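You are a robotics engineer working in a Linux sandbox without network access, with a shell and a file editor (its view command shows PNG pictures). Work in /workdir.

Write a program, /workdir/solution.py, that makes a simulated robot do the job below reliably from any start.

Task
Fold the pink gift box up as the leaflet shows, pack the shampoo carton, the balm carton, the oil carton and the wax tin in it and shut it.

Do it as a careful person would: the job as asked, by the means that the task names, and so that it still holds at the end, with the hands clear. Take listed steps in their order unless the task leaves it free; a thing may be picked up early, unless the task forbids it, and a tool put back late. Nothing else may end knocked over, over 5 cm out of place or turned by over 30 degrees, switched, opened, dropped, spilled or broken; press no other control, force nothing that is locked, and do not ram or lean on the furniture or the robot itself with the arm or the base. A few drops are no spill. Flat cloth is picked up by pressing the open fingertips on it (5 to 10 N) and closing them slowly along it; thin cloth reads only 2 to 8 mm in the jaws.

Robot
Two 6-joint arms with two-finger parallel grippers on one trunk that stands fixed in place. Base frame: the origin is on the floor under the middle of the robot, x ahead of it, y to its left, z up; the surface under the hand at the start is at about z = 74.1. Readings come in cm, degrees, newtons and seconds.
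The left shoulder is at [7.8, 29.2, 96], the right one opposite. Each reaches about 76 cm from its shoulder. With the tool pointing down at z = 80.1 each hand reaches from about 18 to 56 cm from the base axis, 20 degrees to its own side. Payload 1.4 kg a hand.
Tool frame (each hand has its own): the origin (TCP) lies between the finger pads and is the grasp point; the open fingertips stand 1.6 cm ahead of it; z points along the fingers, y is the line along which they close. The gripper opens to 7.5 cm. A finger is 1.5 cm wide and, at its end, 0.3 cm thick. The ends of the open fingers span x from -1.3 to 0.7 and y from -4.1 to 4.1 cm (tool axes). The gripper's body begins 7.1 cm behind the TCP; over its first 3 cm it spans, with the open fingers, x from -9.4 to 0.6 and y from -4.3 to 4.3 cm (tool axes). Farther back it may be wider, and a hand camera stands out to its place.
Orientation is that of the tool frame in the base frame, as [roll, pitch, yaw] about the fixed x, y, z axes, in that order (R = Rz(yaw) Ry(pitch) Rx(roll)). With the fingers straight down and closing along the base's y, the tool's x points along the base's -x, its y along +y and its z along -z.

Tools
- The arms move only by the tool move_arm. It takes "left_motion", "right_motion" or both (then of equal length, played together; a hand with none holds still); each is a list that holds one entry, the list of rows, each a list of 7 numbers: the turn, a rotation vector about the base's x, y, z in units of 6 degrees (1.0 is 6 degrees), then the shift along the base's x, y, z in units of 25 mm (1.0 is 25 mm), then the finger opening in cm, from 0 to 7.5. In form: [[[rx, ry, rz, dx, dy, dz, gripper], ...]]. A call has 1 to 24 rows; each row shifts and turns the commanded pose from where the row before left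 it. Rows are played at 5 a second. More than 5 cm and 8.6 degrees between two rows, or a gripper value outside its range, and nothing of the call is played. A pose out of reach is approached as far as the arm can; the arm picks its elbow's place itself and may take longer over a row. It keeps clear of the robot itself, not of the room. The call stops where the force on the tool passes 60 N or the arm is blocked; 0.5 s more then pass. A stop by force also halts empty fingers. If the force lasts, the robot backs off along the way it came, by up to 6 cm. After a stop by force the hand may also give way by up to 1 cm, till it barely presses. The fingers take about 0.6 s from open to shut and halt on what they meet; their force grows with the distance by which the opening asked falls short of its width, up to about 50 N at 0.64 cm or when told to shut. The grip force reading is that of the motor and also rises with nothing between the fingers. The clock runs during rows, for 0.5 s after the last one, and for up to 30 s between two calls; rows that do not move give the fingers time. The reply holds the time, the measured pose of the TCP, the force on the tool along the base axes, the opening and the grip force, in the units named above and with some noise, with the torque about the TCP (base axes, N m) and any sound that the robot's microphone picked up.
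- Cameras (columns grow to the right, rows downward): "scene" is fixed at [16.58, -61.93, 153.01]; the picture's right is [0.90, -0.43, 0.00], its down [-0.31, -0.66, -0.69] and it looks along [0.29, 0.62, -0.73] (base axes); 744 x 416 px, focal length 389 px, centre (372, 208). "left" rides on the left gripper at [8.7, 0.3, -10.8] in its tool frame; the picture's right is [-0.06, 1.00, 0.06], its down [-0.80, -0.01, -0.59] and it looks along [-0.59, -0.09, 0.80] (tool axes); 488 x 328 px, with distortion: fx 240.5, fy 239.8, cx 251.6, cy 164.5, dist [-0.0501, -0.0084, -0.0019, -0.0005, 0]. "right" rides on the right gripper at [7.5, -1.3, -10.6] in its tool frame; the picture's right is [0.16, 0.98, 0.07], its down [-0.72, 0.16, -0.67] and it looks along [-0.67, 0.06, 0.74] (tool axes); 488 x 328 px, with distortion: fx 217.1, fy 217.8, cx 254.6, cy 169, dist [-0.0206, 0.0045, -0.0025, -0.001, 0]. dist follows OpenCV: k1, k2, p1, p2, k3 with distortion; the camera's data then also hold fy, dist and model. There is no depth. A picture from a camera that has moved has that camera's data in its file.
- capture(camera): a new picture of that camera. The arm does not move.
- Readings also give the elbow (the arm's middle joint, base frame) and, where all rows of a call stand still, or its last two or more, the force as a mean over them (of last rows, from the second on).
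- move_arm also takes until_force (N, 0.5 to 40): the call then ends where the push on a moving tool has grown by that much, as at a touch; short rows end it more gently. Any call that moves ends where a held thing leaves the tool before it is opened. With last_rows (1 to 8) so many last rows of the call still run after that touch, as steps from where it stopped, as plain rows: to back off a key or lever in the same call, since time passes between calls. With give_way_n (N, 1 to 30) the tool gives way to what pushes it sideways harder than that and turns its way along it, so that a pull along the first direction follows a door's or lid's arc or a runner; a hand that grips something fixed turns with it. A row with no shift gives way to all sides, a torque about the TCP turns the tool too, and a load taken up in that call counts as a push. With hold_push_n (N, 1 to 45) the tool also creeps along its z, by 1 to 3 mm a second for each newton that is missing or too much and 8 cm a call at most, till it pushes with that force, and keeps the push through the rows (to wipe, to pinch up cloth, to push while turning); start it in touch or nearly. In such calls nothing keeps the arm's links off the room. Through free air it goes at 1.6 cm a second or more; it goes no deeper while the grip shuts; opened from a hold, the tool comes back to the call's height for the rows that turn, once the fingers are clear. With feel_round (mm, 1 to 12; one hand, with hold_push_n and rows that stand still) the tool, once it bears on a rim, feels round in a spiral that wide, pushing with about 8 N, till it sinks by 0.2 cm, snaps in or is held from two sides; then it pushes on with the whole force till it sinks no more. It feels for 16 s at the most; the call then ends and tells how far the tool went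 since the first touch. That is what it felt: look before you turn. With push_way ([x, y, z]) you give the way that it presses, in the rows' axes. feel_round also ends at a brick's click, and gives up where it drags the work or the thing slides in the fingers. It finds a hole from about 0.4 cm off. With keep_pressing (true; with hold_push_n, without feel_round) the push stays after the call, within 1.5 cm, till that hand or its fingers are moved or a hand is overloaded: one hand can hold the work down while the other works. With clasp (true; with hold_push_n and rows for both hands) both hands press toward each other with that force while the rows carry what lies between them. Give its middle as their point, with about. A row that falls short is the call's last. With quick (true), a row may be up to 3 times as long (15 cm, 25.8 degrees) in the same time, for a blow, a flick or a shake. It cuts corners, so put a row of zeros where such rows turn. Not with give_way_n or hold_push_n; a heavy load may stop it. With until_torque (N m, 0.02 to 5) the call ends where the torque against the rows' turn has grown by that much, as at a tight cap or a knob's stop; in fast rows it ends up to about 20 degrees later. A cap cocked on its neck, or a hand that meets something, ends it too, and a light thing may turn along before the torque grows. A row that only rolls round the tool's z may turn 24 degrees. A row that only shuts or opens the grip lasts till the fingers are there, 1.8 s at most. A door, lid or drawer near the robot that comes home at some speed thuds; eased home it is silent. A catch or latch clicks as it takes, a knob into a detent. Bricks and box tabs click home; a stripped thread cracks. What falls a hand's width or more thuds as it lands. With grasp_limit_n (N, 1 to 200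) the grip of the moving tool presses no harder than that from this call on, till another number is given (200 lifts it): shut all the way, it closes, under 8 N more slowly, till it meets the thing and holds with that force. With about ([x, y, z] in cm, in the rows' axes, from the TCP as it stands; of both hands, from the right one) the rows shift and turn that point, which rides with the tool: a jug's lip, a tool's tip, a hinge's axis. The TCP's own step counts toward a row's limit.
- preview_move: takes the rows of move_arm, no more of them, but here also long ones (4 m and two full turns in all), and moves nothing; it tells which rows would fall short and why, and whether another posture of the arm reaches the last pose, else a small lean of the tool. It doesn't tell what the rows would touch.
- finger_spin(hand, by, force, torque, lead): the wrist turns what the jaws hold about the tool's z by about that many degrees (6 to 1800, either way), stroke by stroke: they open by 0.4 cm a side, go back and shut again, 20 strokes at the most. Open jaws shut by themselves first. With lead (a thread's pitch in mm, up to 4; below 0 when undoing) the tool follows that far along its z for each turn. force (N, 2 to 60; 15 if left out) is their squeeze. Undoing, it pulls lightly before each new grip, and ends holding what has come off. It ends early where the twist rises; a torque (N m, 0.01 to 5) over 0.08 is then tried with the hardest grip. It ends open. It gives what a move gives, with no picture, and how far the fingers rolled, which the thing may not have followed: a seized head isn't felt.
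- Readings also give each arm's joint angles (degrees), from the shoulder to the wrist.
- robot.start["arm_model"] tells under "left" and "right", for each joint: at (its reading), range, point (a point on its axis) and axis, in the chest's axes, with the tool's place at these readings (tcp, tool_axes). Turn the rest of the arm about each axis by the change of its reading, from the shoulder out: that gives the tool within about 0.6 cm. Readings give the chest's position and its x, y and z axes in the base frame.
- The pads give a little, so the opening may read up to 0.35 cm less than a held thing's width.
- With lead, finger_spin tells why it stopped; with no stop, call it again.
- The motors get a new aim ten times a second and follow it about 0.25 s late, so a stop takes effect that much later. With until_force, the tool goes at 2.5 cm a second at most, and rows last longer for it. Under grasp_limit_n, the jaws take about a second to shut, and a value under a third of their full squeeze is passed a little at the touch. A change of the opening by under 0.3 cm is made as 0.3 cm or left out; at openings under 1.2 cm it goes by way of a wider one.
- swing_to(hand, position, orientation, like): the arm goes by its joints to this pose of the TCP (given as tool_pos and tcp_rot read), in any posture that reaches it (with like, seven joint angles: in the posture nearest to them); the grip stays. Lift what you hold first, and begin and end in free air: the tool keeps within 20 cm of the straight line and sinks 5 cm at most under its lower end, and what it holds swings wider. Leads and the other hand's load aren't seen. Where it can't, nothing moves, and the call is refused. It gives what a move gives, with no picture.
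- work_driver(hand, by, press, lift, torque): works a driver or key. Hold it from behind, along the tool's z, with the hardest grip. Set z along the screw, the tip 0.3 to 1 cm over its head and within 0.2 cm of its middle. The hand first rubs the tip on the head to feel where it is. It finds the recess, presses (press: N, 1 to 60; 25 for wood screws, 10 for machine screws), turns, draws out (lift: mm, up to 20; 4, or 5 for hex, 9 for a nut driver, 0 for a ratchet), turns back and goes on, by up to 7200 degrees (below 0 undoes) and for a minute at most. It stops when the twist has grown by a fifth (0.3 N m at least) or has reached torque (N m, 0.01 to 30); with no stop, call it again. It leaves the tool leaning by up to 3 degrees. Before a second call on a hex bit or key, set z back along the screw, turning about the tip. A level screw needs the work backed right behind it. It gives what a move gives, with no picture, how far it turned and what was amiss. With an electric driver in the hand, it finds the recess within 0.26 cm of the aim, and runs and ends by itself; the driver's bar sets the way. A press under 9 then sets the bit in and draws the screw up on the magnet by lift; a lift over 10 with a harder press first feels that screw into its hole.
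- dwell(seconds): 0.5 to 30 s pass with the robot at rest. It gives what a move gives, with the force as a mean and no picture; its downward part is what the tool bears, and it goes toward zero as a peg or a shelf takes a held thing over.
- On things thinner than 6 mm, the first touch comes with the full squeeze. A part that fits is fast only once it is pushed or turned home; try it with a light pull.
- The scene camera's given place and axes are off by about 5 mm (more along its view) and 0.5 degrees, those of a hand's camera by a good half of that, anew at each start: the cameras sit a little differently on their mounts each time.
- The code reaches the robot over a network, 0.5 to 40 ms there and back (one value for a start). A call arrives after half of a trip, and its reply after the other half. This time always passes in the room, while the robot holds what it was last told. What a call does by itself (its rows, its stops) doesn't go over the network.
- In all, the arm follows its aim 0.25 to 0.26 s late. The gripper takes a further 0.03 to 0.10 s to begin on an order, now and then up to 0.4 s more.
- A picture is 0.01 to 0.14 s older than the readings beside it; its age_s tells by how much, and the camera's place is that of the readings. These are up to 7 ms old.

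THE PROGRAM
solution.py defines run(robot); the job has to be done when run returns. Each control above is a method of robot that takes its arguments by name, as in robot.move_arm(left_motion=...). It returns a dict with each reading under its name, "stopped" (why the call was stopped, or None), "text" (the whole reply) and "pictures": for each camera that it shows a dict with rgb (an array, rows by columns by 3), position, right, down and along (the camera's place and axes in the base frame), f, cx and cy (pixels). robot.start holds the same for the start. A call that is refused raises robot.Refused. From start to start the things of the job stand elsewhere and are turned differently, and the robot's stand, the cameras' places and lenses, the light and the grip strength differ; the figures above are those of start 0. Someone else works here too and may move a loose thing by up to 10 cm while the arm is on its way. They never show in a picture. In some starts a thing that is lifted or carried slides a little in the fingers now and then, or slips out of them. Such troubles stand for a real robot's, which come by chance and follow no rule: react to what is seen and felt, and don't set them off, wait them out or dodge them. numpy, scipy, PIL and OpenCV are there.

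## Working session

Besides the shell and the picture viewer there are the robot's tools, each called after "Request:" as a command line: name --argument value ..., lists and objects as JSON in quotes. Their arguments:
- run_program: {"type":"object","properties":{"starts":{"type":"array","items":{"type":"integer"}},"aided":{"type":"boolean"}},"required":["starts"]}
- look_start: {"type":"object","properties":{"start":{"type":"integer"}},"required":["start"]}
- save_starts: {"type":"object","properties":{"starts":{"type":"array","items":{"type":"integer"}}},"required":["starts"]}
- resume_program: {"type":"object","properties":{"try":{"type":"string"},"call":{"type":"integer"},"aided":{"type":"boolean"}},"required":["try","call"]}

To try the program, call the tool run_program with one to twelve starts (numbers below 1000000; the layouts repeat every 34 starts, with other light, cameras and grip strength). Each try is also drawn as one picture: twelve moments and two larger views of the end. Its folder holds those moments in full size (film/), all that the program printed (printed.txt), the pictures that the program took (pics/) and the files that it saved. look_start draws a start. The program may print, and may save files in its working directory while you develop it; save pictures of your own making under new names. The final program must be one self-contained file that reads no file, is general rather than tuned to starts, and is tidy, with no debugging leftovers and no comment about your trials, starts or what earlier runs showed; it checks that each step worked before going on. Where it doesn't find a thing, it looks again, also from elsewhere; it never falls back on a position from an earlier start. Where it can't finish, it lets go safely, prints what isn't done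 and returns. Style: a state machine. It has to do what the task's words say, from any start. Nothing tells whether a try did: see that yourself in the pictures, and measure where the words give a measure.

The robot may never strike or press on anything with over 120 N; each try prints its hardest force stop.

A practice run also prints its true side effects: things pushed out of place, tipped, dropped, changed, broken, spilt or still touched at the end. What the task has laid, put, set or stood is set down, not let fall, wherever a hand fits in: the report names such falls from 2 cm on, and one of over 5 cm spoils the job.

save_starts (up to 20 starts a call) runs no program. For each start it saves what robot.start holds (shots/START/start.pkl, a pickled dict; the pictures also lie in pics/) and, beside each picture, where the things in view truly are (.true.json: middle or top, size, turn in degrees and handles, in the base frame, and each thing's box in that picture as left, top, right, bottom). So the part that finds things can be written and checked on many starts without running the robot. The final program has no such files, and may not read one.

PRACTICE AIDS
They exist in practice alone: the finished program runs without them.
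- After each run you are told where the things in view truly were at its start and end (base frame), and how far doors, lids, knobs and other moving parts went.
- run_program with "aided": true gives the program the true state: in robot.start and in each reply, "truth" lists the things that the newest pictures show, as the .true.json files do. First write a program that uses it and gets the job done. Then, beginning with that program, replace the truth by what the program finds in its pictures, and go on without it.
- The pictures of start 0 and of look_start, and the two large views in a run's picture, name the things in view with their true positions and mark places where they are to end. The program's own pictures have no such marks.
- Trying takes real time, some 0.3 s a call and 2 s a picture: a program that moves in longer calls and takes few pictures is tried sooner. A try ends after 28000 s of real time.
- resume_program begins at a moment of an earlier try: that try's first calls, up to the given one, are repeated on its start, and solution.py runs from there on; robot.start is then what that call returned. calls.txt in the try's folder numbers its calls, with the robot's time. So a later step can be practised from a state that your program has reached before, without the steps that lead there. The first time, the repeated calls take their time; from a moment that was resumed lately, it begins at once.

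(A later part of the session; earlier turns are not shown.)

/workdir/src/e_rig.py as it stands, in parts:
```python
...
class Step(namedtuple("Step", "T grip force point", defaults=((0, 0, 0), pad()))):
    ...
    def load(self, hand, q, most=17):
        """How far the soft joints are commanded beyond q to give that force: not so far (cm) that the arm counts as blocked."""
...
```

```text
truly, at the start (base frame, cm): pink gift box middle [48.2, -3.1, 73.9], turned 20.0 degrees; shampoo carton middle [54.9, -33.8, 75.0], turned -164.0 degrees; pink gift box inside top [48.1, -3.0, 74.1], turned 20.0 degrees; balm carton middle [35.6, -42.8, 74.8], turned 167.0 degrees; oil carton middle [37.9, 41.2, 74.9], turned 2.0 degrees; wax tin middle [50.1, 32.6, 75.0], turned -49.0 degrees; pink gift box left side middle [37.3, -7.1, 73.9], turned to 0.0 degrees (shut 90.0, open 0.0); pink gift box left front ear middle [41.1, -17.2, 73.9], turned to -0.0 degrees (shut 90.0, open 0.0); pink gift box left lid wing middle [31.1, 12.8, 73.9], turned to 0.0 degrees (shut 90.0, open 0.0); pink gift box lid middle [41.1, 16.1, 73.9], turned to 0.0 degrees (shut 90.0, open 0.0); pink gift box left back ear middle [33.7, 2.7, 73.9], turned to 0.0 degrees (shut 90.0, open 0.0); pink gift box lid flap middle [37.8, 25.1, 73.9], turned to 0.0 degrees (shut 90.0, open 0.0); pink gift box back wall middle [44.5, 6.7, 73.9], turned to -0.0 degrees (shut 90.0, open 0.0); pink gift box front wall middle [51.8, -13.0, 73.9], turned to -0.0 degrees (shut 90.0, open 0.0); pink gift box wall top middle [52.7, -15.5, 73.9], turned to -0.0 degrees (shut 90.0, open 0.0); pink gift box inner wall middle [53.6, -18.0, 73.9], turned to 0.0 degrees (shut 90.0, open 0.0)
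truly, at the end (base frame, cm): pink gift box middle [40.3, -9.6, 73.9], turned -3.0 degrees; pink gift box wall top middle [39.9, -17.5, 78.7], turned to 82.1 degrees (shut 90.0, open 0.0); pink gift box front wall middle [39.9, -17.8, 76.3], turned to 89.4 degrees (shut 90.0, open 0.0); pink gift box inner wall middle [39.9, -17.1, 76.4], turned to 97.0 degrees (shut 90.0, open 0.0); pink gift box lid flap middle [40.0, -16.6, 76.7], turned to 86.7 degrees (shut 90.0, open 0.0); pink gift box left side middle [31.1, -9.2, 76.3], turned to 89.2 degrees (shut 90.0, open 0.0); pink gift box left lid wing middle [31.8, -8.8, 76.8], turned to 94.9 degrees (shut 90.0, open 0.0); pink gift box lid middle [40.3, -8.9, 78.6], turned to 92.9 degrees (shut 90.0, open 0.0); pink gift box right side middle [49.5, -10.1, 76.3], turned to 89.2 degrees (shut 90.0, open 0.0); pink gift box back wall middle [40.7, -1.4, 76.3], turned to 87.3 degrees (shut 90.0, open 0.0)
truly, parts that move: pink gift box left side turns from 90 (shut) to 0 (open) degrees: 0 at the start, 0 to 149.6 on the way, 89.2 at the end; pink gift box left front ear turns from 90 (shut) to 0 (open) degrees: -0 at the start, -30.4 to 172 on the way, 89.6 at the end; pink gift box left lid wing turns from 90 (shut) to 0 (open) degrees: 0 at the start, 0 to 172 on the way, 94.9 at the end; pink gift box lid turns from 90 (shut) to 0 (open) degrees: 0 at the start, -0.3 to 92.9 on the way, 92.9 at the end; pink gift box left back ear turns from 90 (shut) to 0 (open) degrees: 0 at the start, -30.7 to 172 on the way, 89.4 at the end; pink gift box lid flap turns from 90 (shut) to 0 (open) degrees: 0 at the start, 0 to 113 on the way, 86.7 at the end; pink gift box back wall turns from 90 (shut) to 0 (open) degrees: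 -0 at the start, -0.5 to 90.6 on the way, 87.3 at the end; pink gift box front wall turns from 90 (shut) to 0 (open) degrees: -0 at the start, -0.1 to 90.9 on the way, 89.4 at the end
The box is folded, packed and shut.

start 65: the program ran to its end; ended at 2536 s after 2037 calls; force stops 0; side effects: none; picture: runs/136_start65/film.png
truly, at the start (base frame, cm): pink gift box middle [47.2, -1.2, 73.8], turned -2.0 degrees; shampoo carton middle [49.6, -28.5, 74.9], turned 110.0 degrees; pink gift box inside top [47.2, -1.0, 74.0], turned -2.0 degrees; balm carton middle [62.8, -21.7, 74.8], turned 68.0 degrees; oil carton middle [42.7, 46.1, 74.8], turned -145.0 degrees; wax tin middle [50.9, 43.3, 74.7], turned -76.0 degrees; pink gift box left front ear middle [35.4, -11.6, 73.8], turned to -0.0 degrees (shut 90.0, open 0.0); pink gift box left side middle [35.7, -0.9, 73.8], turned to 0.0 degrees (shut 90.0, open 0.0); pink gift box left back ear middle [36.0, 9.6, 73.8], turned to 0.0 degrees (shut 90.0, open 0.0); pink gift box left lid wing middle [37.3, 19.9, 73.8], turned to 0.0 degrees (shut 90.0, open 0.0); pink gift box front wall middle [46.9, -11.7, 73.8], turned to -0.0 degrees (shut 90.0, open 0.0); pink gift box wall top middle [46.8, -14.4, 73.8], turned to -0.0 degrees (shut 90.0, open 0.0); pink gift box inner wall middle [46.7, -17.1, 73.8], turned to 0.0 degrees (shut 90.0, open 0.0); pink gift box back wall middle [47.5, 9.3, 73.8], turned to -0.0 degrees (shut 90.0, open 0.0); pink gift box lid middle [47.8, 19.3, 73.8], turned to 0.0 degrees (shut 90.0, open 0.0); pink gift box lid flap middle [48.0, 28.8, 73.8], turned to 0.0 degrees (shut 90.0, open 0.0)
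truly, at the end (base frame, cm): pink gift box middle [45.5, -0.1, 73.8], turned 3.0 degrees; shampoo carton middle [46.3, 5.0, 75.2], turned -175.0 degrees; pink gift box inside top [45.4, 0.1, 74.0], turned 3.0 degrees; balm carton middle [40.1, -0.8, 75.1], turned 95.0 degrees; oil carton middle [51.6, -0.9, 75.1], turned 92.0 degrees; wax tin middle [50.9, 43.3, 74.7], turned -76.0 degrees; pink gift box wall top middle [45.8, -7.9, 78.6], turned to 79.9 degrees (shut 90.0, open 0.0); pink gift box lid flap middle [44.2, 28.7, 78.1], turned to 55.0 degrees (shut 90.0, open 0.0); pink gift box front wall middle [45.8, -8.2, 76.2], turned to 89.5 degrees (shut 90.0, open 0.0); pink gift box inner wall middle [45.8, -7.5, 76.3], turned to 99.1 degrees (shut 90.0, open 0.0); pink gift box left side middle [36.3, -0.5, 76.2], turned to 90.2 degrees (shut 90.0, open 0.0); pink gift box left lid wing middle [36.0, 20.0, 77.0], turned to 94.9 degrees (shut 90.0, open 0.0); pink gift box left back ear middle [38.6, 7.4, 76.2], turned to 92.0 degrees (shut 90.0, open 0.0); pink gift box lid middle [44.5, 20.3, 75.2], turned to 5.7 degrees (shut 90.0, open 0.0); pink gift box right side middle [54.6, 0.3, 76.2], turned to 88.7 degrees (shut 90.0, open 0.0); pink gift box right lid wing middle [53.0, 20.8, 77.0], turned to 98.9 degrees (shut 90.0, open 0.0)
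truly, parts that move: pink gift box left front ear turns from 90 (shut) to 0 (open) degrees: -0 at the start, -59.2 to 172 on the way, 89.6 at the end; pink gift box left side turns from 90 (shut) to 0 (open) degrees: 0 at the start, 0 to 157.7 on the way, 90.2 at the end; pink gift box left back ear turns from 90 (shut) to 0 (open) degrees: 0 at the start, -59.6 to 172 on the way, 92 at the end; pink gift box left lid wing turns from 90 (shut) to 0 (open) degrees: 0 at the start, 0 to 172 on the way, 94.9 at the end; pink gift box front wall turns from 90 (shut) to 0 (open) degrees: -0 at the start, -0.1 to 90.6 on the way, 89.5 at the end; pink gift box wall top turns from 90 (shut) to 0 (open) degrees: -0 at the start, -0.2 to 108.7 on the way, 79.9 at the end; pink gift box inner wall turns from 90 (shut) to 0 (open) degrees: 0 at the start, 0 to 109.4 on the way, 99.1 at the end; pink gift box back wall turns from 90 (shut) to 0 (open) degrees: -0 at the start, -0.3 to 78.9 on the way, 2.8 at the end
Setback: the wax tin is not in view
Setback: the wax tin is not in view
Setback: the wax tin is not in view
Setback: the wax tin is not in view
Setback: the wax tin is not in view
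Setback: the wax tin is not in view
Setback: the wax tin is not in view
Setback: the wax tin is not in view
Setback: the wax tin is not in view
Setback: the wax tin is not in view
Not done: pack the goods; shut the lid; take the hands clear

start 66: the program ran to its end; ended at 1713 s after 1219 calls; force stops 0; side effects: none; picture: runs/136_start66/film.png
truly, at the start (base frame, cm): pink gift box middle [39.2, -4.1, 73.7], turned 13.0 degrees; shampoo carton middle [51.6, 31.5, 74.7], turned -60.0 degrees; pink gift box inside top [39.1, -3.9, 73.9], turned 13.0 degrees; balm carton middle [26.9, 36.9, 74.7], turned 19.0 degrees; oil carton middle [58.7, -35.8, 74.6], turned -162.0 degrees; wax tin middle [41.3, -39.7, 74.7], turned 163.0 degrees; pink gift box left front ear middle [30.4, -17.1, 73.7], turned to -0.0 degrees (shut 90.0, open 0.0); pink gift box front wall middle [41.5, -14.3, 73.7], turned to -0.0 degrees (shut 90.0, open 0.0); pink gift box wall top middle [42.1, -17.0, 73.7], turned to -0.0 degrees (shut 90.0, open 0.0); pink gift box inner wall middle [42.7, -19.5, 73.7], turned to 0.0 degrees (shut 90.0, open 0.0); pink gift box back wall middle [36.8, 6.2, 73.7], turned to -0.0 degrees (shut 90.0, open 0.0); pink gift box left side middle [27.9, -6.6, 73.7], turned to 0.0 degrees (shut 90.0, open 0.0); pink gift box lid middle [34.6, 15.9, 73.7], turned to 0.0 degrees (shut 90.0, open 0.0); pink gift box left back ear middle [25.6, 3.6, 73.7], turned to 0.0 degrees (shut 90.0, open 0.0); pink gift box left lid wing middle [24.3, 13.9, 73.7], turned to 0.0 degrees (shut 90.0, open 0.0); pink gift box right front ear middle [52.8, -12.0, 73.7], turned to -0.0 degrees (shut 90.0, open 0.0)
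truly, at the end (base frame, cm): pink gift box wall top middle [34.2, -15.9, 78.5], turned to 80.7 degrees (shut 90.0, open 0.0); pink gift box front wall middle [34.1, -16.2, 76.1], turned to 89.5 degrees (shut 90.0, open 0.0); pink gift box inner wall middle [34.2, -15.5, 76.2], turned to 98.4 degrees (shut 90.0, open 0.0); pink gift box lid flap middle [34.3, -15.1, 76.5], turned to 86.9 degrees (shut 90.0, open 0.0); pink gift box lid middle [35.5, -7.4, 78.4], turned to 92.8 degrees (shut 90.0, open 0.0); pink gift box right side middle [44.4, -9.5, 76.1], turned to 89.2 degrees (shut 90.0, open 0.0); pink gift box left lid wing middle [27.1, -6.4, 76.6], turned to 98.7 degrees (shut 90.0, open 0.0); pink gift box left side middle [26.3, -6.7, 76.1], turned to 89.2 degrees (shut 90.0, open 0.0); pink gift box back wall middle [36.6, 0.0, 76.1], turned to 87.3 degrees (shut 90.0, open 0.0)
truly, parts that move: pink gift box left front ear turns from 90 (shut) to 0 (open) degrees: -0 at the start, -36.8 to 172 on the way, 89.6 at the end; pink gift box front wall turns from 90 (shut) to 0 (open) degrees: -0 at the start, -0.1 to 90.9 on the way, 89.5 at the end; pink gift box wall top turns from 90 (shut) to 0 (open) degrees: -0 at the start, -0.2 to 105.2 on the way, 80.7 at the end; pink gift box inner wall turns from 90 (shut) to 0 (open) degrees: 0 at the start, -0.3 to 107 on the way, 98.4 at the end; pink gift box back wall turns from 90 (shut) to 0 (open) degrees: -0 at the start, -0.8 to 90.5 on the way, 87.3 at the end; pink gift box left side turns from 90 (shut) to 0 (open) degrees: 0 at the start, 0 to 151.2 on the way, 89.2 at the end; pink gift box lid turns from 90 (shut) to 0 (open) degrees: 0 at the start, 0 to 92.8 on the way, 92.8 at the end;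 pink gift box left back ear turns from 90 (shut) to 0 (open) degrees: 0 at the start, -37.2 to 172 on the way, 89.5 at the end
Setback: the front wall did not come up
Setback: the balm carton is not where it was
The box is folded, packed and shut.

start 67: the program ran to its end; ended at 1479 s after 1048 calls; force stops 0; side effects: none; picture: runs/136_start67/film.png
truly, at the start (base frame, cm): pink gift box middle [44.7, -6.8, 73.7], turned -2.0 degrees; shampoo carton middle [59.7, -41.8, 74.6], turned -74.0 degrees; pink gift box inside top [44.8, -6.6, 73.9], turned -2.0 degrees; balm carton middle [40.7, -33.0, 74.7], turned 122.0 degrees; oil carton middle [55.5, 32.4, 74.7], turned -14.0 degrees; wax tin middle [40.1, 34.1, 74.7], turned 70.0 degrees; pink gift box left front ear middle [32.9, -17.1, 73.7], turned to -0.0 degrees (shut 90.0, open 0.0); pink gift box wall top middle [44.3, -20.0, 73.7], turned to -0.0 degrees (shut 90.0, open 0.0); pink gift box front wall middle [44.4, -17.3, 73.7], turned to -0.0 degrees (shut 90.0, open 0.0); pink gift box inner wall middle [44.2, -22.6, 73.7], turned to 0.0 degrees (shut 90.0, open 0.0); pink gift box left side middle [33.2, -6.3, 73.7], turned to 0.0 degrees (shut 90.0, open 0.0); pink gift box left lid wing middle [35.0, 14.4, 73.7], turned to 0.0 degrees (shut 90.0, open 0.0); pink gift box left back ear middle [33.6, 4.1, 73.7], turned to 0.0 degrees (shut 90.0, open 0.0); pink gift box lid middle [45.5, 13.7, 73.7], turned to 0.0 degrees (shut 90.0, open 0.0); pink gift box right front ear middle [55.8, -17.9, 73.7], turned to -0.0 degrees (shut 90.0, open 0.0); pink gift box back wall middle [45.1, 3.7, 73.7], turned to -0.0 degrees (shut 90.0, open 0.0)
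truly, at the end (base frame, cm): pink gift box wall top middle [43.1, -16.1, 78.4], turned to 85.1 degrees (shut 90.0, open 0.0); pink gift box front wall middle [43.1, -16.4, 76.1], turned to 89.4 degrees (shut 90.0, open 0.0); pink gift box lid flap middle [43.1, -15.2, 76.5], turned to 86.8 degrees (shut 90.0, open 0.0); pink gift box left side middle [33.8, -8.3, 76.1], turned to 89.2 degrees (shut 90.0, open 0.0); pink gift box left lid wing middle [34.5, -7.9, 76.6], turned to 97.5 degrees (shut 90.0, open 0.0); pink gift box lid middle [43.0, -7.5, 78.4], turned to 92.7 degrees (shut 90.0, open 0.0); pink gift box right side middle [52.2, -8.1, 76.1], turned to 89.2 degrees (shut 90.0, open 0.0); pink gift box left back ear middle [36.4, -0.4, 76.1], turned to 89.5 degrees (shut 90.0, open 0.0); pink gift box back wall middle [42.9, 0.1, 76.1], turned to 87.3 degrees (shut 90.0, open 0.0)
truly, parts that move: pink gift box left front ear turns from 90 (shut) to 0 (open) degrees: -0 at the start, -33.5 to 172 on the way, 89.6 at the end; pink gift box wall top turns from 90 (shut) to 0 (open) degrees: -0 at the start, -0.2 to 108.8 on the way, 85.1 at the end; pink gift box front wall turns from 90 (shut) to 0 (open) degrees: -0 at the start, -0.1 to 90.6 on the way, 89.4 at the end; pink gift box inner wall turns from 90 (shut) to 0 (open) degrees: 0 at the start, 0 to 109.6 on the way, 94.1 at the end; pink gift box left side turns from 90 (shut) to 0 (open) degrees: 0 at the start, 0 to 150.4 on the way, 89.2 at the end; pink gift box left lid wing turns from 90 (shut) to 0 (open) degrees: 0 at the start, 0 to 172 on the way, 97.5 at the end; pink gift box left back ear turns from 90 (shut) to 0 (open) degrees: 0 at the start, -33.8 to 172 on the way, 89.5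 at the end; pink gift box lid turns from 90 (shut) to 0 (open) degrees: 0 at the start, -0.1 to 92.7 on the way, 92.7 at the end
Setback: the wax tin is not where it was
The box is folded, packed and shut.

start 68: the program ran to its end; ended at 1551 s after 1106 calls; force stops 0; side effects: none; picture: runs/136_start68/film.png
truly, at the start (base frame, cm): pink gift box middle [38.3, 9.2, 74.3], turned -1.0 degrees; shampoo carton middle [31.4, -34.0, 75.3], turned 80.0 degrees; pink gift box inside top [38.3, 9.3, 74.4], turned -1.0 degrees; balm carton middle [53.5, 40.6, 75.2], turned -16.0 degrees; oil carton middle [43.0, -28.4, 75.3], turned -88.0 degrees; wax tin middle [27.4, 40.7, 75.3], turned -11.0 degrees; pink gift box left lid wing middle [28.1, 30.2, 74.3], turned to 0.0 degrees (shut 90.0, open 0.0); pink gift box left back ear middle [27.0, 19.8, 74.3], turned to 0.0 degrees (shut 90.0, open 0.0); pink gift box lid middle [38.6, 29.7, 74.3], turned to 0.0 degrees (shut 90.0, open 0.0); pink gift box back wall middle [38.5, 19.7, 74.3], turned to -0.0 degrees (shut 90.0, open 0.0); pink gift box left side middle [26.7, 9.4, 74.3], turned to 0.0 degrees (shut 90.0, open 0.0); pink gift box lid flap middle [38.8, 39.2, 74.3], turned to 0.0 degrees (shut 90.0, open 0.0); pink gift box right lid wing middle [49.2, 29.8, 74.3], turned to 0.0 degrees (shut 90.0, open 0.0); pink gift box right back ear middle [50.0, 19.4, 74.3], turned to 0.0 degrees (shut 90.0, open 0.0); pink gift box right side middle [49.8, 9.0, 74.3], turned to 0.0 degrees (shut 90.0, open 0.0); pink gift box left front ear middle [26.6, -1.4, 74.3], turned to -0.0 degrees (shut 90.0, open 0.0)
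truly, at the end (base frame, cm): pink gift box middle [38.1, 0.6, 74.3], turned 0.0 degrees; pink gift box wall top middle [38.1, -7.2, 79.0], turned to 84.0 degrees (shut 90.0, open 0.0); pink gift box back wall middle [38.0, 8.9, 76.7], turned to 87.3 degrees (shut 90.0, open 0.0); pink gift box front wall middle [38.1, -7.5, 76.7], turned to 89.4 degrees (shut 90.0, open 0.0); pink gift box inner wall middle [38.1, -6.8, 76.8], turned to 95.1 degrees (shut 90.0, open 0.0); pink gift box lid flap middle [38.1, -6.4, 77.1], turned to 86.9 degrees (shut 90.0, open 0.0); pink gift box lid middle [38.1, 1.4, 79.0], turned to 92.7 degrees (shut 90.0, open 0.0); pink gift box left lid wing middle [29.5, 1.0, 77.2], turned to 93.7 degrees (shut 90.0, open 0.0); pink gift box left side middle [28.9, 0.6, 76.7], turned to 89.2 degrees (shut 90.0, open 0.0); pink gift box right side middle [47.2, 0.7, 76.7], turned to 90.4 degrees (shut 90.0, open 0.0)
truly, parts that move: pink gift box left lid wing turns from 90 (shut) to 0 (open) degrees: 0 at the start, 0 to 172 on the way, 93.7 at the end; pink gift box left back ear turns from 90 (shut) to 0 (open) degrees: 0 at the start, -38.2 to 172 on the way, 89.5 at the end; pink gift box lid turns from 90 (shut) to 0 (open) degrees: 0 at the start, -0.1 to 92.7 on the way, 92.7 at the end; pink gift box back wall turns from 90 (shut) to 0 (open) degrees: -0 at the start, -0.4 to 90.6 on the way, 87.3 at the end; pink gift box left side turns from 90 (shut) to 0 (open) degrees: 0 at the start, 0 to 151.2 on the way, 89.2 at the end; pink gift box lid flap turns from 90 (shut) to 0 (open) degrees: 0 at the start, 0 to 115 on the way, 86.9 at the end; pink gift box right lid wing turns from 90 (shut) to 0 (open) degrees: 0 at the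 start, 0 to 172 on the way, 96.5 at the end; pink gift box right back ear turns from 90 (shut) to 0 (open) degrees: 0 at the start, -42.3 to 172 on the way, 91.5 at the end
The box is folded, packed and shut.

start 69: the program ran to its end; ended at 1610 s after 1095 calls; force stops 0; side effects: none; picture: runs/136_start69/film.png
truly, at the start (base frame, cm): pink gift box middle [50.0, -9.0, 74.9], turned -7.0 degrees; shampoo carton middle [46.9, -35.9, 75.9], turned 14.0 degrees; pink gift box inside top [50.0, -8.9, 75.1], turned -7.0 degrees; balm carton middle [45.9, -46.4, 76.0], turned 150.0 degrees; oil carton middle [56.2, 32.2, 75.9], turned -156.0 degrees; wax tin middle [35.9, 27.6, 76.0], turned -88.0 degrees; pink gift box left back ear middle [39.9, 2.8, 74.9], turned to 0.0 degrees (shut 90.0, open 0.0); pink gift box left lid wing middle [42.1, 13.0, 74.9], turned to 0.0 degrees (shut 90.0, open 0.0); pink gift box left front ear middle [37.2, -18.3, 74.9], turned to -0.0 degrees (shut 90.0, open 0.0); pink gift box left side middle [38.5, -7.6, 74.9], turned to 0.0 degrees (shut 90.0, open 0.0); pink gift box back wall middle [51.3, 1.4, 74.9], turned to -0.0 degrees (shut 90.0, open 0.0); pink gift box lid middle [52.5, 11.3, 74.9], turned to 0.0 degrees (shut 90.0, open 0.0); pink gift box front wall middle [48.7, -19.5, 74.9], turned to -0.0 degrees (shut 90.0, open 0.0); pink gift box wall top middle [48.3, -22.1, 74.9], turned to -0.0 degrees (shut 90.0, open 0.0); pink gift box lid flap middle [53.7, 20.8, 74.9], turned to 0.0 degrees (shut 90.0, open 0.0); pink gift box inner wall middle [48.0, -24.8, 74.9], turned to 0.0 degrees (shut 90.0, open 0.0)
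truly, at the end (base frame, cm): pink gift box wall top middle [48.6, -15.9, 79.7], turned to 79.7 degrees (shut 90.0, open 0.0); pink gift box left side middle [37.4, -11.5, 77.3], turned to 90.2 degrees (shut 90.0, open 0.0); pink gift box left lid wing middle [37.9, -10.9, 77.8], turned to 97.5 degrees (shut 90.0, open 0.0); pink gift box front wall middle [48.7, -16.2, 77.3], turned to 89.5 degrees (shut 90.0, open 0.0); pink gift box inner wall middle [48.5, -15.5, 77.5], turned to 99.3 degrees (shut 90.0, open 0.0); pink gift box lid flap middle [48.3, -15.1, 77.7], turned to 86.9 degrees (shut 90.0, open 0.0); pink gift box lid middle [45.8, -7.8, 79.6], turned to 92.7 degrees (shut 90.0, open 0.0); pink gift box back wall middle [43.3, -0.7, 77.3], turned to 87.3 degrees (shut 90.0, open 0.0); pink gift box right side middle [54.7, -5.4, 77.3], turned to 89.2 degrees (shut 90.0, open 0.0)
truly, parts that move: pink gift box left back ear turns from 90 (shut) to 0 (open) degrees: 0 at the start, -34.7 to 172 on the way, 92.3 at the end; pink gift box left lid wing turns from 90 (shut) to 0 (open) degrees: 0 at the start, 0 to 172 on the way, 97.5 at the end; pink gift box left front ear turns from 90 (shut) to 0 (open) degrees: -0 at the start, -34.2 to 172 on the way, 89.6 at the end; pink gift box left side turns from 90 (shut) to 0 (open) degrees: 0 at the start, 0 to 150.5 on the way, 90.2 at the end; pink gift box back wall turns from 90 (shut) to 0 (open) degrees: -0 at the start, -0.8 to 90.6 on the way, 87.3 at the end; pink gift box lid turns from 90 (shut) to 0 (open) degrees: 0 at the start, 0 to 92.7 on the way, 92.7 at the end; pink gift box front wall turns from 90 (shut) to 0 (open) degrees: -0 at the start, -0.1 to 91.1 on the way, 89.5 at the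 end; pink gift box wall top turns from 90 (shut) to 0 (open) degrees: -0 at the start, -0.2 to 98.2 on the way, 79.7 at the end
Setback: the oil carton is not where it was
The box is folded, packed and shut.

start 70: the program ran to its end; ended at 1465 s after 1041 calls; force stops 0; side effects: none; picture: runs/136_start70/film.png
truly, at the start (base frame, cm): pink gift box middle [42.8, 0.7, 74.9], turned 31.0 degrees; shampoo carton middle [45.7, -30.6, 75.9], turned -92.0 degrees; pink gift box inside top [42.7, 0.9, 75.1], turned 31.0 degrees; balm carton middle [48.9, 32.6, 76.0], turned 150.0 degrees; oil carton middle [31.9, -34.5, 75.8], turned 99.0 degrees; wax tin middle [33.0, 38.3, 75.9], turned 8.0 degrees; pink gift box lid middle [32.3, 18.4, 74.9], turned to 0.0 degrees (shut 90.0, open 0.0); pink gift box left side middle [32.9, -5.2, 74.9], turned to 0.0 degrees (shut 90.0, open 0.0); pink gift box left front ear middle [38.5, -14.4, 74.9], turned to -0.0 degrees (shut 90.0, open 0.0); pink gift box right lid wing middle [41.1, 24.0, 74.9], turned to 0.0 degrees (shut 90.0, open 0.0); pink gift box back wall middle [37.4, 9.8, 74.9], turned to -0.0 degrees (shut 90.0, open 0.0); pink gift box lid flap middle [27.4, 26.5, 74.9], turned to 0.0 degrees (shut 90.0, open 0.0); pink gift box left lid wing middle [23.1, 13.2, 74.9], turned to 0.0 degrees (shut 90.0, open 0.0); pink gift box right back ear middle [47.3, 15.6, 74.9], turned to 0.0 degrees (shut 90.0, open 0.0); pink gift box left back ear middle [27.6, 3.8, 74.9], turned to 0.0 degrees (shut 90.0, open 0.0); pink gift box front wall middle [48.2, -8.3, 74.9], turned to -0.0 degrees (shut 90.0, open 0.0)
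truly, at the end (base frame, cm): pink gift box wall top middle [41.5, -16.7, 79.7], turned to 82.0 degrees (shut 90.0, open 0.0); pink gift box front wall middle [41.5, -17.0, 77.3], turned to 89.4 degrees (shut 90.0, open 0.0); pink gift box inner wall middle [41.5, -16.3, 77.4], turned to 97.1 degrees (shut 90.0, open 0.0); pink gift box lid flap middle [41.4, -15.9, 77.7], turned to 86.8 degrees (shut 90.0, open 0.0); pink gift box left side middle [31.8, -9.6, 77.3], turned to 89.4 degrees (shut 90.0, open 0.0); pink gift box left lid wing middle [32.3, -9.1, 77.8], turned to 93.7 degrees (shut 90.0, open 0.0); pink gift box lid middle [40.9, -8.2, 79.6], turned to 92.7 degrees (shut 90.0, open 0.0); pink gift box right side middle [50.1, -8.2, 77.3], turned to 89.2 degrees (shut 90.0, open 0.0); pink gift box back wall middle [40.3, -0.6, 77.3], turned to 87.3 degrees (shut 90.0, open 0.0)
truly, parts that move: pink gift box lid turns from 90 (shut) to 0 (open) degrees: 0 at the start, -0.1 to 92.7 on the way, 92.7 at the end; pink gift box left side turns from 90 (shut) to 0 (open) degrees: 0 at the start, 0 to 149.9 on the way, 89.4 at the end; pink gift box left front ear turns from 90 (shut) to 0 (open) degrees: -0 at the start, -31.5 to 172 on the way, 89.6 at the end; pink gift box right lid wing turns from 90 (shut) to 0 (open) degrees: 0 at the start, 0 to 172 on the way, 96.4 at the end; pink gift box back wall turns from 90 (shut) to 0 (open) degrees: -0 at the start, -0.4 to 90.6 on the way, 87.3 at the end; pink gift box lid flap turns from 90 (shut) to 0 (open) degrees: 0 at the start, 0 to 117.4 on the way, 86.8 at the end; pink gift box left lid wing turns from 90 (shut) to 0 (open) degrees: 0 at the start, 0 to 172 on the way, 93.7 at the end; pink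 gift box right back ear turns from 90 (shut) to 0 (open) degrees: 0 at the start, -29.8 to 172 on the way, 92.7 at the end
Setback: the shampoo carton is not where it was
The box is folded, packed and shut.

start 71: the program ran to its end; ended at 1656 s after 1137 calls; force stops 0; side effects: none; picture: runs/136_start71/film.png
truly, at the start (base frame, cm): pink gift box middle [49.9, -13.9, 73.2], turned -13.0 degrees; shampoo carton middle [48.1, -49.8, 74.1], turned -139.0 degrees; pink gift box inside top [50.0, -13.7, 73.3], turned -13.0 degrees; balm carton middle [37.9, -40.8, 74.2], turned 71.0 degrees; oil carton middle [46.8, 24.7, 74.2], turned -68.0 degrees; wax tin middle [65.0, 21.3, 74.1], turned -34.0 degrees; pink gift box left front ear middle [36.3, -21.8, 73.2], turned to -0.0 degrees (shut 90.0, open 0.0); dryer nozzle middle [19.4, 57.8, 77.0], turned -7.0 degrees; pink gift box left side middle [38.7, -11.3, 73.2], turned to 0.0 degrees (shut 90.0, open 0.0); pink gift box wall top middle [47.0, -26.7, 73.2], turned to -0.0 degrees (shut 90.0, open 0.0); pink gift box inner wall middle [46.4, -29.3, 73.2], turned to 0.0 degrees (shut 90.0, open 0.0); pink gift box front wall middle [47.6, -24.1, 73.2], turned to -0.0 degrees (shut 90.0, open 0.0); pink gift box left back ear middle [41.0, -1.1, 73.2], turned to 0.0 degrees (shut 90.0, open 0.0); parts rest middle [11.5, 58.7, 74.5], turned -7.0 degrees; pink gift box right front ear middle [58.8, -26.9, 73.2], turned to -0.0 degrees (shut 90.0, open 0.0); pink gift box back wall middle [52.3, -3.6, 73.2], turned to -0.0 degrees (shut 90.0, open 0.0)
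truly, at the end (base frame, cm): pink gift box wall top middle [48.6, -16.0, 77.9], turned to 83.5 degrees (shut 90.0, open 0.0); dryer nozzle middle [19.4, 57.8, 77.0], turned -7.0 degrees; pink gift box front wall middle [48.6, -16.3, 75.5], turned to 89.4 degrees (shut 90.0, open 0.0); pink gift box lid flap middle [48.5, -15.2, 75.9], turned to 86.9 degrees (shut 90.0, open 0.0); pink gift box left side middle [38.5, -9.4, 75.5], turned to 90.2 degrees (shut 90.0, open 0.0); pink gift box left lid wing middle [39.0, -9.0, 76.1], turned to 94.6 degrees (shut 90.0, open 0.0); pink gift box lid middle [47.4, -7.5, 77.9], turned to 92.7 degrees (shut 90.0, open 0.0); parts rest middle [11.5, 58.7, 74.5], turned -7.0 degrees; pink gift box right side middle [56.6, -7.0, 75.5], turned to 89.3 degrees (shut 90.0, open 0.0); pink gift box back wall middle [46.4, 0.0, 75.5], turned to 87.3 degrees (shut 90.0, open 0.0)
truly, parts that move: pink gift box left front ear turns from 90 (shut) to 0 (open) degrees: -0 at the start, -29.4 to 172 on the way, 89.6 at the end; pink gift box left side turns from 90 (shut) to 0 (open) degrees: 0 at the start, 0 to 149.2 on the way, 90.2 at the end; pink gift box wall top turns from 90 (shut) to 0 (open) degrees: -0 at the start, -0.2 to 95.4 on the way, 83.5 at the end; pink gift box inner wall turns from 90 (shut) to 0 (open) degrees: 0 at the start, 0 to 110.1 on the way, 95.5 at the end; pink gift box front wall turns from 90 (shut) to 0 (open) degrees: -0 at the start, -0.1 to 90.7 on the way, 89.4 at the end; pink gift box left back ear turns from 90 (shut) to 0 (open) degrees: 0 at the start, -29.7 to 172 on the way, 89.4 at the end; pink gift box right front ear turns from 90 (shut) to 0 (open) degrees: -0 at the start, -25.9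 to 172 on the way, 89.6 at the end; pink gift box back wall turns from 90 (shut) to 0 (open) degrees: -0 at the start, -0.8 to 90.6 on the way, 87.3 at the end
The box is folded, packed and shut.

start 72: the program ran to its end; ended at 1489 s after 1052 calls; force stops 0; side effects: none; picture: runs/136_start72/film.png
truly, at the start (base frame, cm): pink gift box middle [42.8, -15.9, 74.1], turned 40.0 degrees; shampoo carton middle [27.5, -46.8, 75.1], turned 63.0 degrees; pink gift box inside top [42.7, -15.8, 74.2], turned 40.0 degrees; balm carton middle [49.3, 21.2, 75.1], turned 8.0 degrees; oil carton middle [43.5, -40.2, 75.0], turned 5.0 degrees; wax tin middle [43.3, 31.5, 75.1], turned 161.0 degrees; pink gift box left side middle [34.0, -23.4, 74.1], turned to 0.0 degrees (shut 90.0, open 0.0); pink gift box left back ear middle [27.3, -15.3, 74.1], turned to 0.0 degrees (shut 90.0, open 0.0); pink gift box left front ear middle [41.0, -31.6, 74.1], turned to -0.0 degrees (shut 90.0, open 0.0); pink gift box back wall middle [36.1, -7.9, 74.1], turned to -0.0 degrees (shut 90.0, open 0.0); pink gift box front wall middle [49.6, -24.0, 74.1], turned to -0.0 degrees (shut 90.0, open 0.0); pink gift box left lid wing middle [21.4, -6.8, 74.1], turned to 0.0 degrees (shut 90.0, open 0.0); pink gift box wall top middle [51.4, -26.1, 74.1], turned to -0.0 degrees (shut 90.0, open 0.0); pink gift box inner wall middle [53.1, -28.1, 74.1], turned to 0.0 degrees (shut 90.0, open 0.0); pink gift box lid middle [29.6, -0.2, 74.1], turned to -0.0 degrees (shut 90.0, open 0.0); pink gift box right side middle [51.7, -8.5, 74.1], turned to 0.0 degrees (shut 90.0, open 0.0)
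truly, at the end (base frame, cm): pink gift box middle [39.1, -16.9, 74.1], turned -6.0 degrees; pink gift box wall top middle [38.2, -24.7, 78.8], turned to 81.4 degrees (shut 90.0, open 0.0); pink gift box front wall middle [38.1, -25.0, 76.4], turned to 89.5 degrees (shut 90.0, open 0.0); pink gift box inner wall middle [38.2, -24.3, 76.6], turned to 97.7 degrees (shut 90.0, open 0.0); pink gift box lid flap middle [38.3, -23.9, 76.8], turned to 86.8 degrees (shut 90.0, open 0.0); pink gift box lid middle [39.1, -16.2, 78.8], turned to 92.8 degrees (shut 90.0, open 0.0); pink gift box left lid wing middle [30.6, -15.5, 77.0], turned to 95.5 degrees (shut 90.0, open 0.0); pink gift box left side middle [29.9, -15.9, 76.4], turned to 89.5 degrees (shut 90.0, open 0.0); pink gift box right side middle [48.2, -17.9, 76.4], turned to 89.5 degrees (shut 90.0, open 0.0); pink gift box left back ear middle [33.5, -8.4, 76.4], turned to 89.4 degrees (shut 90.0, open 0.0); pink gift box back wall middle [40.0, -8.7, 76.4], turned to 87.3 degrees (shut 90.0, open 0.0)
truly, parts that move: pink gift box left side turns from 90 (shut) to 0 (open) degrees: 0 at the start, 0 to 149 on the way, 89.5 at the end; pink gift box left back ear turns from 90 (shut) to 0 (open) degrees: 0 at the start, -28.3 to 172 on the way, 89.4 at the end; pink gift box left front ear turns from 90 (shut) to 0 (open) degrees: -0 at the start, -28.1 to 172 on the way, 89.6 at the end; pink gift box back wall turns from 90 (shut) to 0 (open) degrees: -0 at the start, -0.3 to 90.6 on the way, 87.3 at the end; pink gift box front wall turns from 90 (shut) to 0 (open) degrees: -0 at the start, -0.1 to 90.6 on the way, 89.5 at the end; pink gift box left lid wing turns from 90 (shut) to 0 (open) degrees: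 0 at the start, 0 to 172 on the way, 95.5 at the end; pink gift box wall top turns from 90 (shut) to 0 (open) degrees: -0 at the start, -0.2 to 98.3 on the way, 81.4 at the end; pink gift box inner wall turns from 90 (shut) to 0 (open) degrees: 0 at the start, 0 to 108.4 on the way, 97.7 at the end
Setback: the balm carton is not where it was
The box is folded, packed and shut.
```

```bash
cd /workdir; for d in runs/136_start*; do echo "-- $(basename $d)"; uniq -c $d/printed.txt | sed 's/^ *//' | cut -c1-130 | head -20; done
```

```text
-- 136_start61
4 Setback: the flap does not go in
1 Setback: the lid does not come down
1 Not done: shut the lid; take the hands clear
-- 136_start62
1 The box is folded, packed and shut.
-- 136_start63
1 Setback: the front wall did not come up
1 The box is folded, packed and shut.
-- 136_start64
1 The box is folded, packed and shut.
-- 136_start65
10 Setback: the wax tin is not in view
1 Not done: pack the goods; shut the lid; take the hands clear
-- 136_start66
1 Setback: the front wall did not come up
1 Setback: the balm carton is not where it was
1 The box is folded, packed and shut.
-- 136_start67
1 Setback: the wax tin is not where it was
1 The box is folded, packed and shut.
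-- 136_start68
1 The box is folded, packed and shut.
-- 136_start69
1 Setback: the oil carton is not where it was
1 The box is folded, packed and shut.
-- 136_start70
1 Setback: the shampoo carton is not where it was
1 The box is folded, packed and shut.
-- 136_start71
1 The box is folded, packed and shut.
-- 136_start72
1 Setback: the balm carton is not where it was
1 The box is folded, packed and shut.
```

```bash
cd /workdir; ls runs/136_start65/pics | tail -4; ls runs/136_start65/pics | wc -l; ls runs/136_start61/pics | wc -l; tail -3 runs/136_start61/calls.txt | cut -c1-200; cat src/e_goods.py; grep -n "def tinted" -B2 -A22 src/c_view.py; grep -n "Tint\|PINK" src/c_view.py | head
```

```text
998_right.json
998_right.png
999_scene.json
999_scene.png
1828
1136
1686 2358.8 s capture
1687 2358.9 s capture
1688 2358.9 s capture


# ---------------------------------------------------------------- the goods

TIN = "wax tin"
KINDS = {   # tint and usual size
    "balm carton": (Tint(130, 38, 0.17, 1.1), (10.7, 3.65, 2.2)),
    "shampoo carton": (Tint(208, 24, 0.33, 1.1), (10.1, 4.4, 2.2)),
    "oil carton": (Tint(42, 16, 0.35, 1.1), (8.0, 2.6, 2.2)),
    TIN: (Tint(2, 16, 0.52, 1.1), (5.3, 5.3, 2.2)),
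}
COMPASS = rot(EZ, np.arange(0, 360, 10))[:, :2, 0]


class Good(namedtuple("Good", "name T size")):
    """A carton or the tin; T is the pose of the middle of its foot."""

    def block(self):
        return self.T, self.size * (-0.5, -0.5, 0), self.size * (0.5, 0.5, 1)

    def corners(self):
        foot = COMPASS[::2] if self.name == TIN else np.array([(1, 1), (-1, 1), (-1, -1), (1, -1)])
        return apply(self.T, np.vstack([np.insert(foot / 2, 2, z, 1) for z in (0, 1)]) * self.size)

    def dots(self, share=1.0):
        """Points spread over this share of the top."""
        share *= 0.8 if self.name == TIN else 1
        return apply(self.T, np.mgrid[-1:1:8j, -1:1:4j, 1:2].reshape(3, -1).T * self.size * (share / 2, share / 2, 1))

    def place(self):
        return self.T[:3, 3]

    def moved(self, T):
        return self._replace(T=T @ self.T)


def blobs(view, name):
    """Outlines of the patches that have this good's tint."""
    mask = cv2.morphologyEx(view.tinted(KINDS[name][0]), cv2.MORPH_OPEN, np.ones((3, 3))) * view.free
    mask = cv2.morphologyEx(mask, cv2.MORPH_CLOSE, np.ones((7, 7)))
    hulls = [cv2.convexHull(contour) for contour in cv2.findContours(mask, cv2.RETR_EXTERNAL, cv2.CHAIN_APPROX_SIMPLE)[0]]
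    return [np.float32(hull[:, 0]) for hull in hulls if cv2.contourArea(hull) > 60]


def fit_good(view, eye, blob, guess, poses, resize):
    """The good near the guess whose outline matches the blob, and how much the two overlap (1 at best)."""
    extent, glare = (blob @ COMPASS.T).max(0) + 0.8, view.glare()

    def varied(v):
        stretch = v[[3, 3, 5]] if guess.name == TIN else v[3:]
        return Good(guess.name, guess.T @ pose(rot(EZ, 10 * v[2]), (*v[:2], 0)), guess.size * (1 + resize * stretch))

    def misses(v, clear):
        reach = view.project(eye, varied(v).corners()) @ COMPASS.T
        miss = extent - reach.max(0)
        short = np.sqrt(np.log1p(miss ** 2 / 4)) * clear[reach.argmax(0)]
        return np.r_[np.where(miss > 0, 2 * np.arcsinh(miss / 4), -short), 0.1 * v[:3], v[3:]]

    def visible(points):
        px = view.project(eye, points)
        return view.shows(px) & (sample(glare, px[None])[0] == 0) & (hits(poses, eye[:3, 3], points).min(0) > 0.97)

    v, clear = np.zeros(6), np.full(len(guess.corners()), 0.5)
    for _ in range(3):
        v = least_squares(misses, v, args=(clear,), max_nfev=15).x
        clear = visible(varied(v).corners())
    good = varied(v)
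    hull = cv2.convexHull(np.float32(view.project(eye, good.corners())))
    common = cv2.intersectConvexConvex(hull, blob)[0]
    due = cv2.contourArea(hull) * max(visible(good.dots(0.85)).mean(), 0.5)
    return good, min(common / max(due + cv2.contourArea(blob) - common, 1), 1) - 0.03 * norm(v[3:])


def spot_good(view, eye, name, poses, z):
    """All that looks like this good, lying at this height, with how well it does."""
    size = np.array(KINDS[name][1])
    for blob in blobs(view, name):
        middle, sides, turn = cv2.minAreaRect(np.float32(view.on_plane(eye, blob, z + 1.5)[:, :2]))
        if 12 < middle[0] < 82 and abs(middle[1]) < 68 and 0.3 < np.prod(sides) / np.prod(size[:2]) < 3.5:
            T = pose(rot(EZ, turn + 90 * (sides[1] > sides[0])), (*middle, z))
            yield fit_good(view, eye, blob, Good(name, T, size), poses, 0.05)
58-        return eye[:3, 3] + rays * (z - eye[2, 3]) / np.minimum(rays[:, 2:], -0.05)
59-
60:    def tinted(self, tint):
61-        """Mask of the pixels that have this tint."""
62-        hue, saturation, value = cv2.split(cv2.cvtColor(self.rgb, cv2.COLOR_RGB2HSV))
63-        return np.uint8((abs(wrap(hue - tint.hue)) < tint.spread) & (saturation > tint.palest)
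64-                        & (saturation < tint.deepest) & (saturation * value > 9))
65-
66-    def glare(self):
67-        """Mask of the pixels that are washed out, and those next to them."""
68-        washed = (self.bright > 1.35 * np.median(self.bright[::4, ::4])) & (self.rgb.min(2) > 0.78 * self.bright)
69-        return cv2.dilate(np.uint8(washed), np.ones((5, 5)))
70-
71-    def table_pixels(self, eye, z):
72-        """For each cell of the table's grid: its pixel, and whether the picture shows it."""
73-        cells = GRID + z * EZ
74-        px = self.project(eye, cells)
75-        return px, self.shows(px) & (apply(inv(eye), cells)[..., 2] > 3)
76-
77-    def grey_gains(self, eye, z):
78-        """The gains of red, green and blue that make the table grey."""
79-        px, seen = self.table_pixels(eye, z)
80-        colours = sample(self.rgb, px)[seen & (abs(GRID[..., 0] - 46) < 17) & (abs(GRID[..., 1]) < 45)] + 1
81-        colours = colours[colours[:, 1] > 0.6 * np.median(colours[:, 1])]
82-        grey = np.median(colours[np.argsort(colours[:, 0] / colours[:, 1])[len(colours) // 10:len(colours) // 3]], 0)
5:Tint = namedtuple("Tint", "hue spread palest deepest")
6:PINK = Tint(-12, 28, 0.15, 0.6)
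108:    pink, shade = view.tinted(PINK)[rows, columns], 1.5 * np.log(view.bright[rows, columns] + 10)
```

View /workdir/runs/136_start65/film.png

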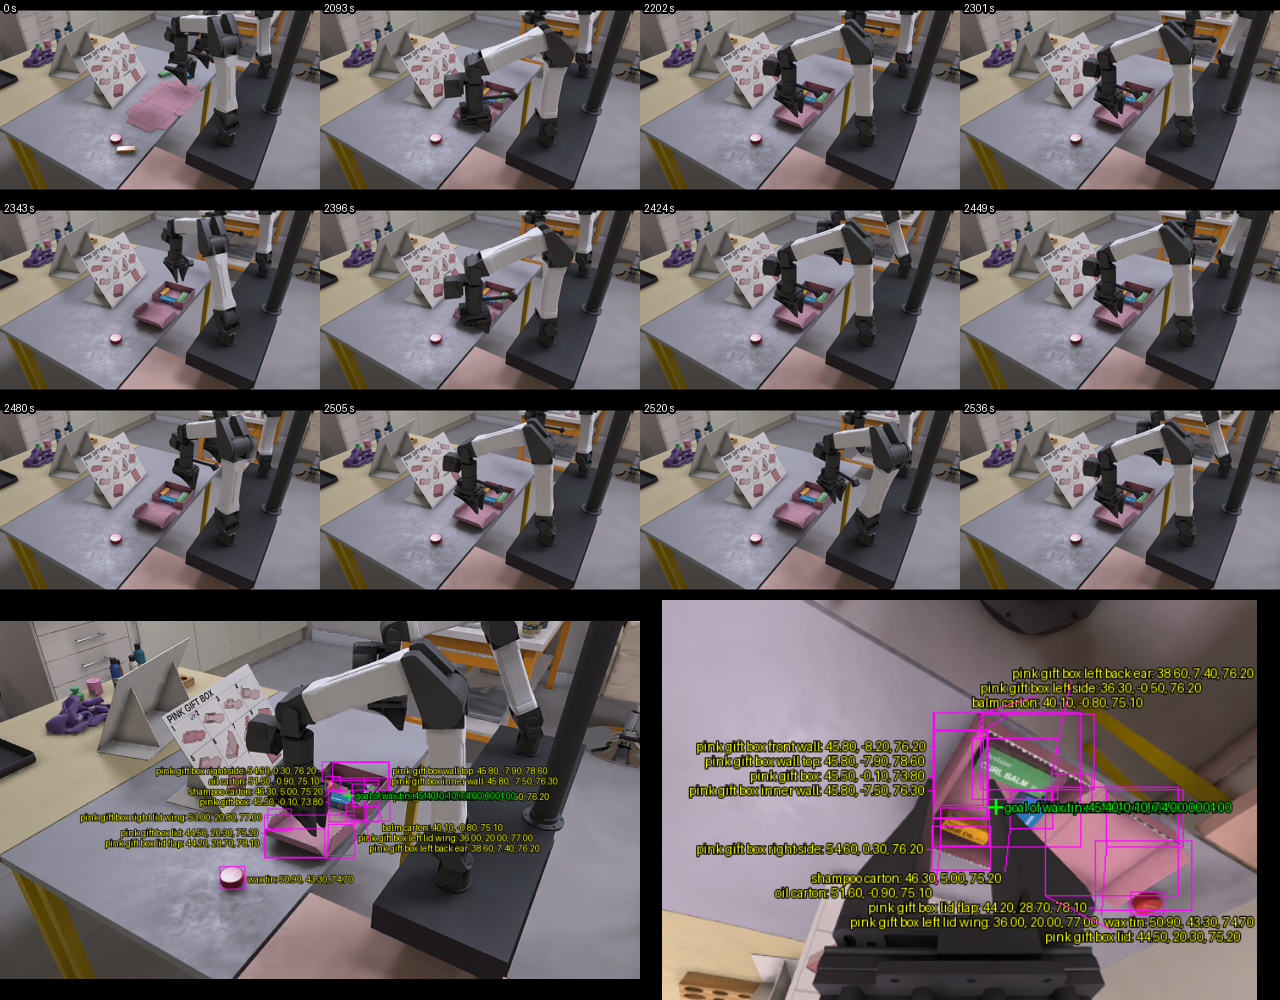

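```bash
cd /workdir && python3 - <<'EOF'
import glob,cv2,numpy as np,json,os
fs=sorted(glob.glob('runs/136_start65/pics/*_left.png'),key=lambda f:int(os.path.basename(f).split('_')[0]))
seen=[];ims=[]
for f in fs[::-1][:40]:
    p=np.round(json.load(open(f[:-3]+'json'))['position'])
    if all(np.abs(p-q).max()>2 for q in seen):
        seen.append(p);im=cv2.imread(f);cv2.putText(im,os.path.basename(f)[:4]+str(p),(5,20),0,0.6,(0,255,255),2);ims.append(im)
ims=ims[:6]
cv2.imwrite('v/a.png',cv2.resize(np.vstack([np.hstack(ims[:3]),np.hstack(ims[3:6])]),None,fx=0.8,fy=0.8))
EOF
cat dev/off.py; sed -n 1,58p src/c_view.py
```

```text
exec(open('/workdir/dev/lk.py').read().split("\nif __name__")[0])
def job_at(run,i):
    d=min(glob.glob(f'/workdir/runs/{run}*'),key=len)
    d=pickle.loads(pickle.load(open(d+'/looks.pkl','rb'))[i]['ck']) if isinstance(i,int) else pickle.load(open(d+f'/ck_{i}.pkl','rb'))
    rig=Job.__new__(Job); rig.chosen=[]; rig.failed=[]; rig.__dict__.update(d["rig"]); rig.world=World(None); rig.world.__dict__.update(d["world"]); rig.arms={}
    rig.world.goods={n: Good(*g) for n,g in d["goods"].items()}; rig.world.packed={n: Good(*g) for n,g in d["packed"].items()}
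    for h in HANDS:
        a=rig.arms[h]=Arm.__new__(Arm); a.__dict__.update(d["arms"][h]); a.world,a.carried=rig.world,a.carried and Good(*a.carried)
    rig.truth=d
    return rig
def short(s): return None if s is None else tuple(np.round(x,1).tolist() if isinstance(x,(float,tuple)) else x for x in s[1:])


# ---------------------------------------------------------------- pictures

Tint = namedtuple("Tint", "hue spread palest deepest")
PINK = Tint(-12, 28, 0.15, 0.6)
CELL = 0.5
GRID = np.stack(np.meshgrid(np.arange(0, 95, CELL), np.arange(-65, 65, CELL), [0.0]), -1)[:, :, 0]
TRUNK = (GRID[..., 0] < 19) & (abs(GRID[..., 1]) < 40)   # where the robot's own foot shows


def sample(image, px):
    px = np.asarray(px, np.float32)
    return cv2.remap(image, px[..., 0], px[..., 1], cv2.INTER_LINEAR, borderMode=cv2.BORDER_REPLICATE)


class View:
    """One picture with its lens. T is the camera's pose as given; World.eye corrects it."""

    def __init__(self, camera, picture, gains=1):
        self.camera = camera
        self.rgb = cv2.GaussianBlur(np.float32(np.asarray(picture["rgb"], float) * gains), (0, 0), 0.7)
        self.size = np.array(self.rgb.shape[1::-1])
        u, _, vt = np.linalg.svd(np.column_stack([picture["right"], picture["down"], picture["along"]]))
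        self.T = pose(u @ vt, picture["position"])
        self.f = np.array([picture["f"], picture.get("fy") or picture["f"]], float)
        self.centre = np.array([picture["cx"], picture["cy"]], float) - 0.5
        self.dist = np.zeros(5) if picture.get("dist") is None else np.asarray(picture["dist"], float)
        red, green, blue = cv2.split(self.rgb)
        self.pink = red - green - np.maximum(0, green - blue)
        self.bright = self.rgb.max(2)
        self.free = np.ones(self.pink.shape, np.uint8)
        self.read = self.bend = None

    def lens(self, P):
        """Pixels of points given in the camera's axes."""
        z = np.maximum(P[..., 2], 0.5)
        x, y = P[..., 0] / z, P[..., 1] / z
        k1, k2, p1, p2, k3 = self.dist
        r = np.minimum(x * x + y * y, 2.6)
        gain = 1 + r * (k1 + r * (k2 + r * k3))
        a, b = np.clip(x, -1.6, 1.6), np.clip(y, -1.6, 1.6)
        u = x * gain + 2 * p1 * a * b + p2 * (r + 2 * a * a)
        v = y * gain + p1 * (r + 2 * b * b) + 2 * p2 * a * b
        return np.stack([u, v], -1) * self.f + self.centre

    def project(self, eye, points):
        return self.lens(apply(inv(eye), points))

    def rays(self, eye, px):
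        lens = np.array([(self.f[0], 0, self.centre[0]), (0, self.f[1], self.centre[1]), (0, 0, 1)])
        flat = cv2.undistortPoints(np.asarray(px, float).reshape(-1, 1, 2), lens, self.dist)[:, 0]
        return flat @ eye[:3, :2].T + eye[:3, 2]

    def on_plane(self, eye, px, z):
        """Where the rays through these pixels meet a level plane."""
        rays = self.rays(eye, px)
        return eye[:3, 3] + rays * (z - eye[2, 3]) / np.minimum(rays[:, 2:], -0.05)
```

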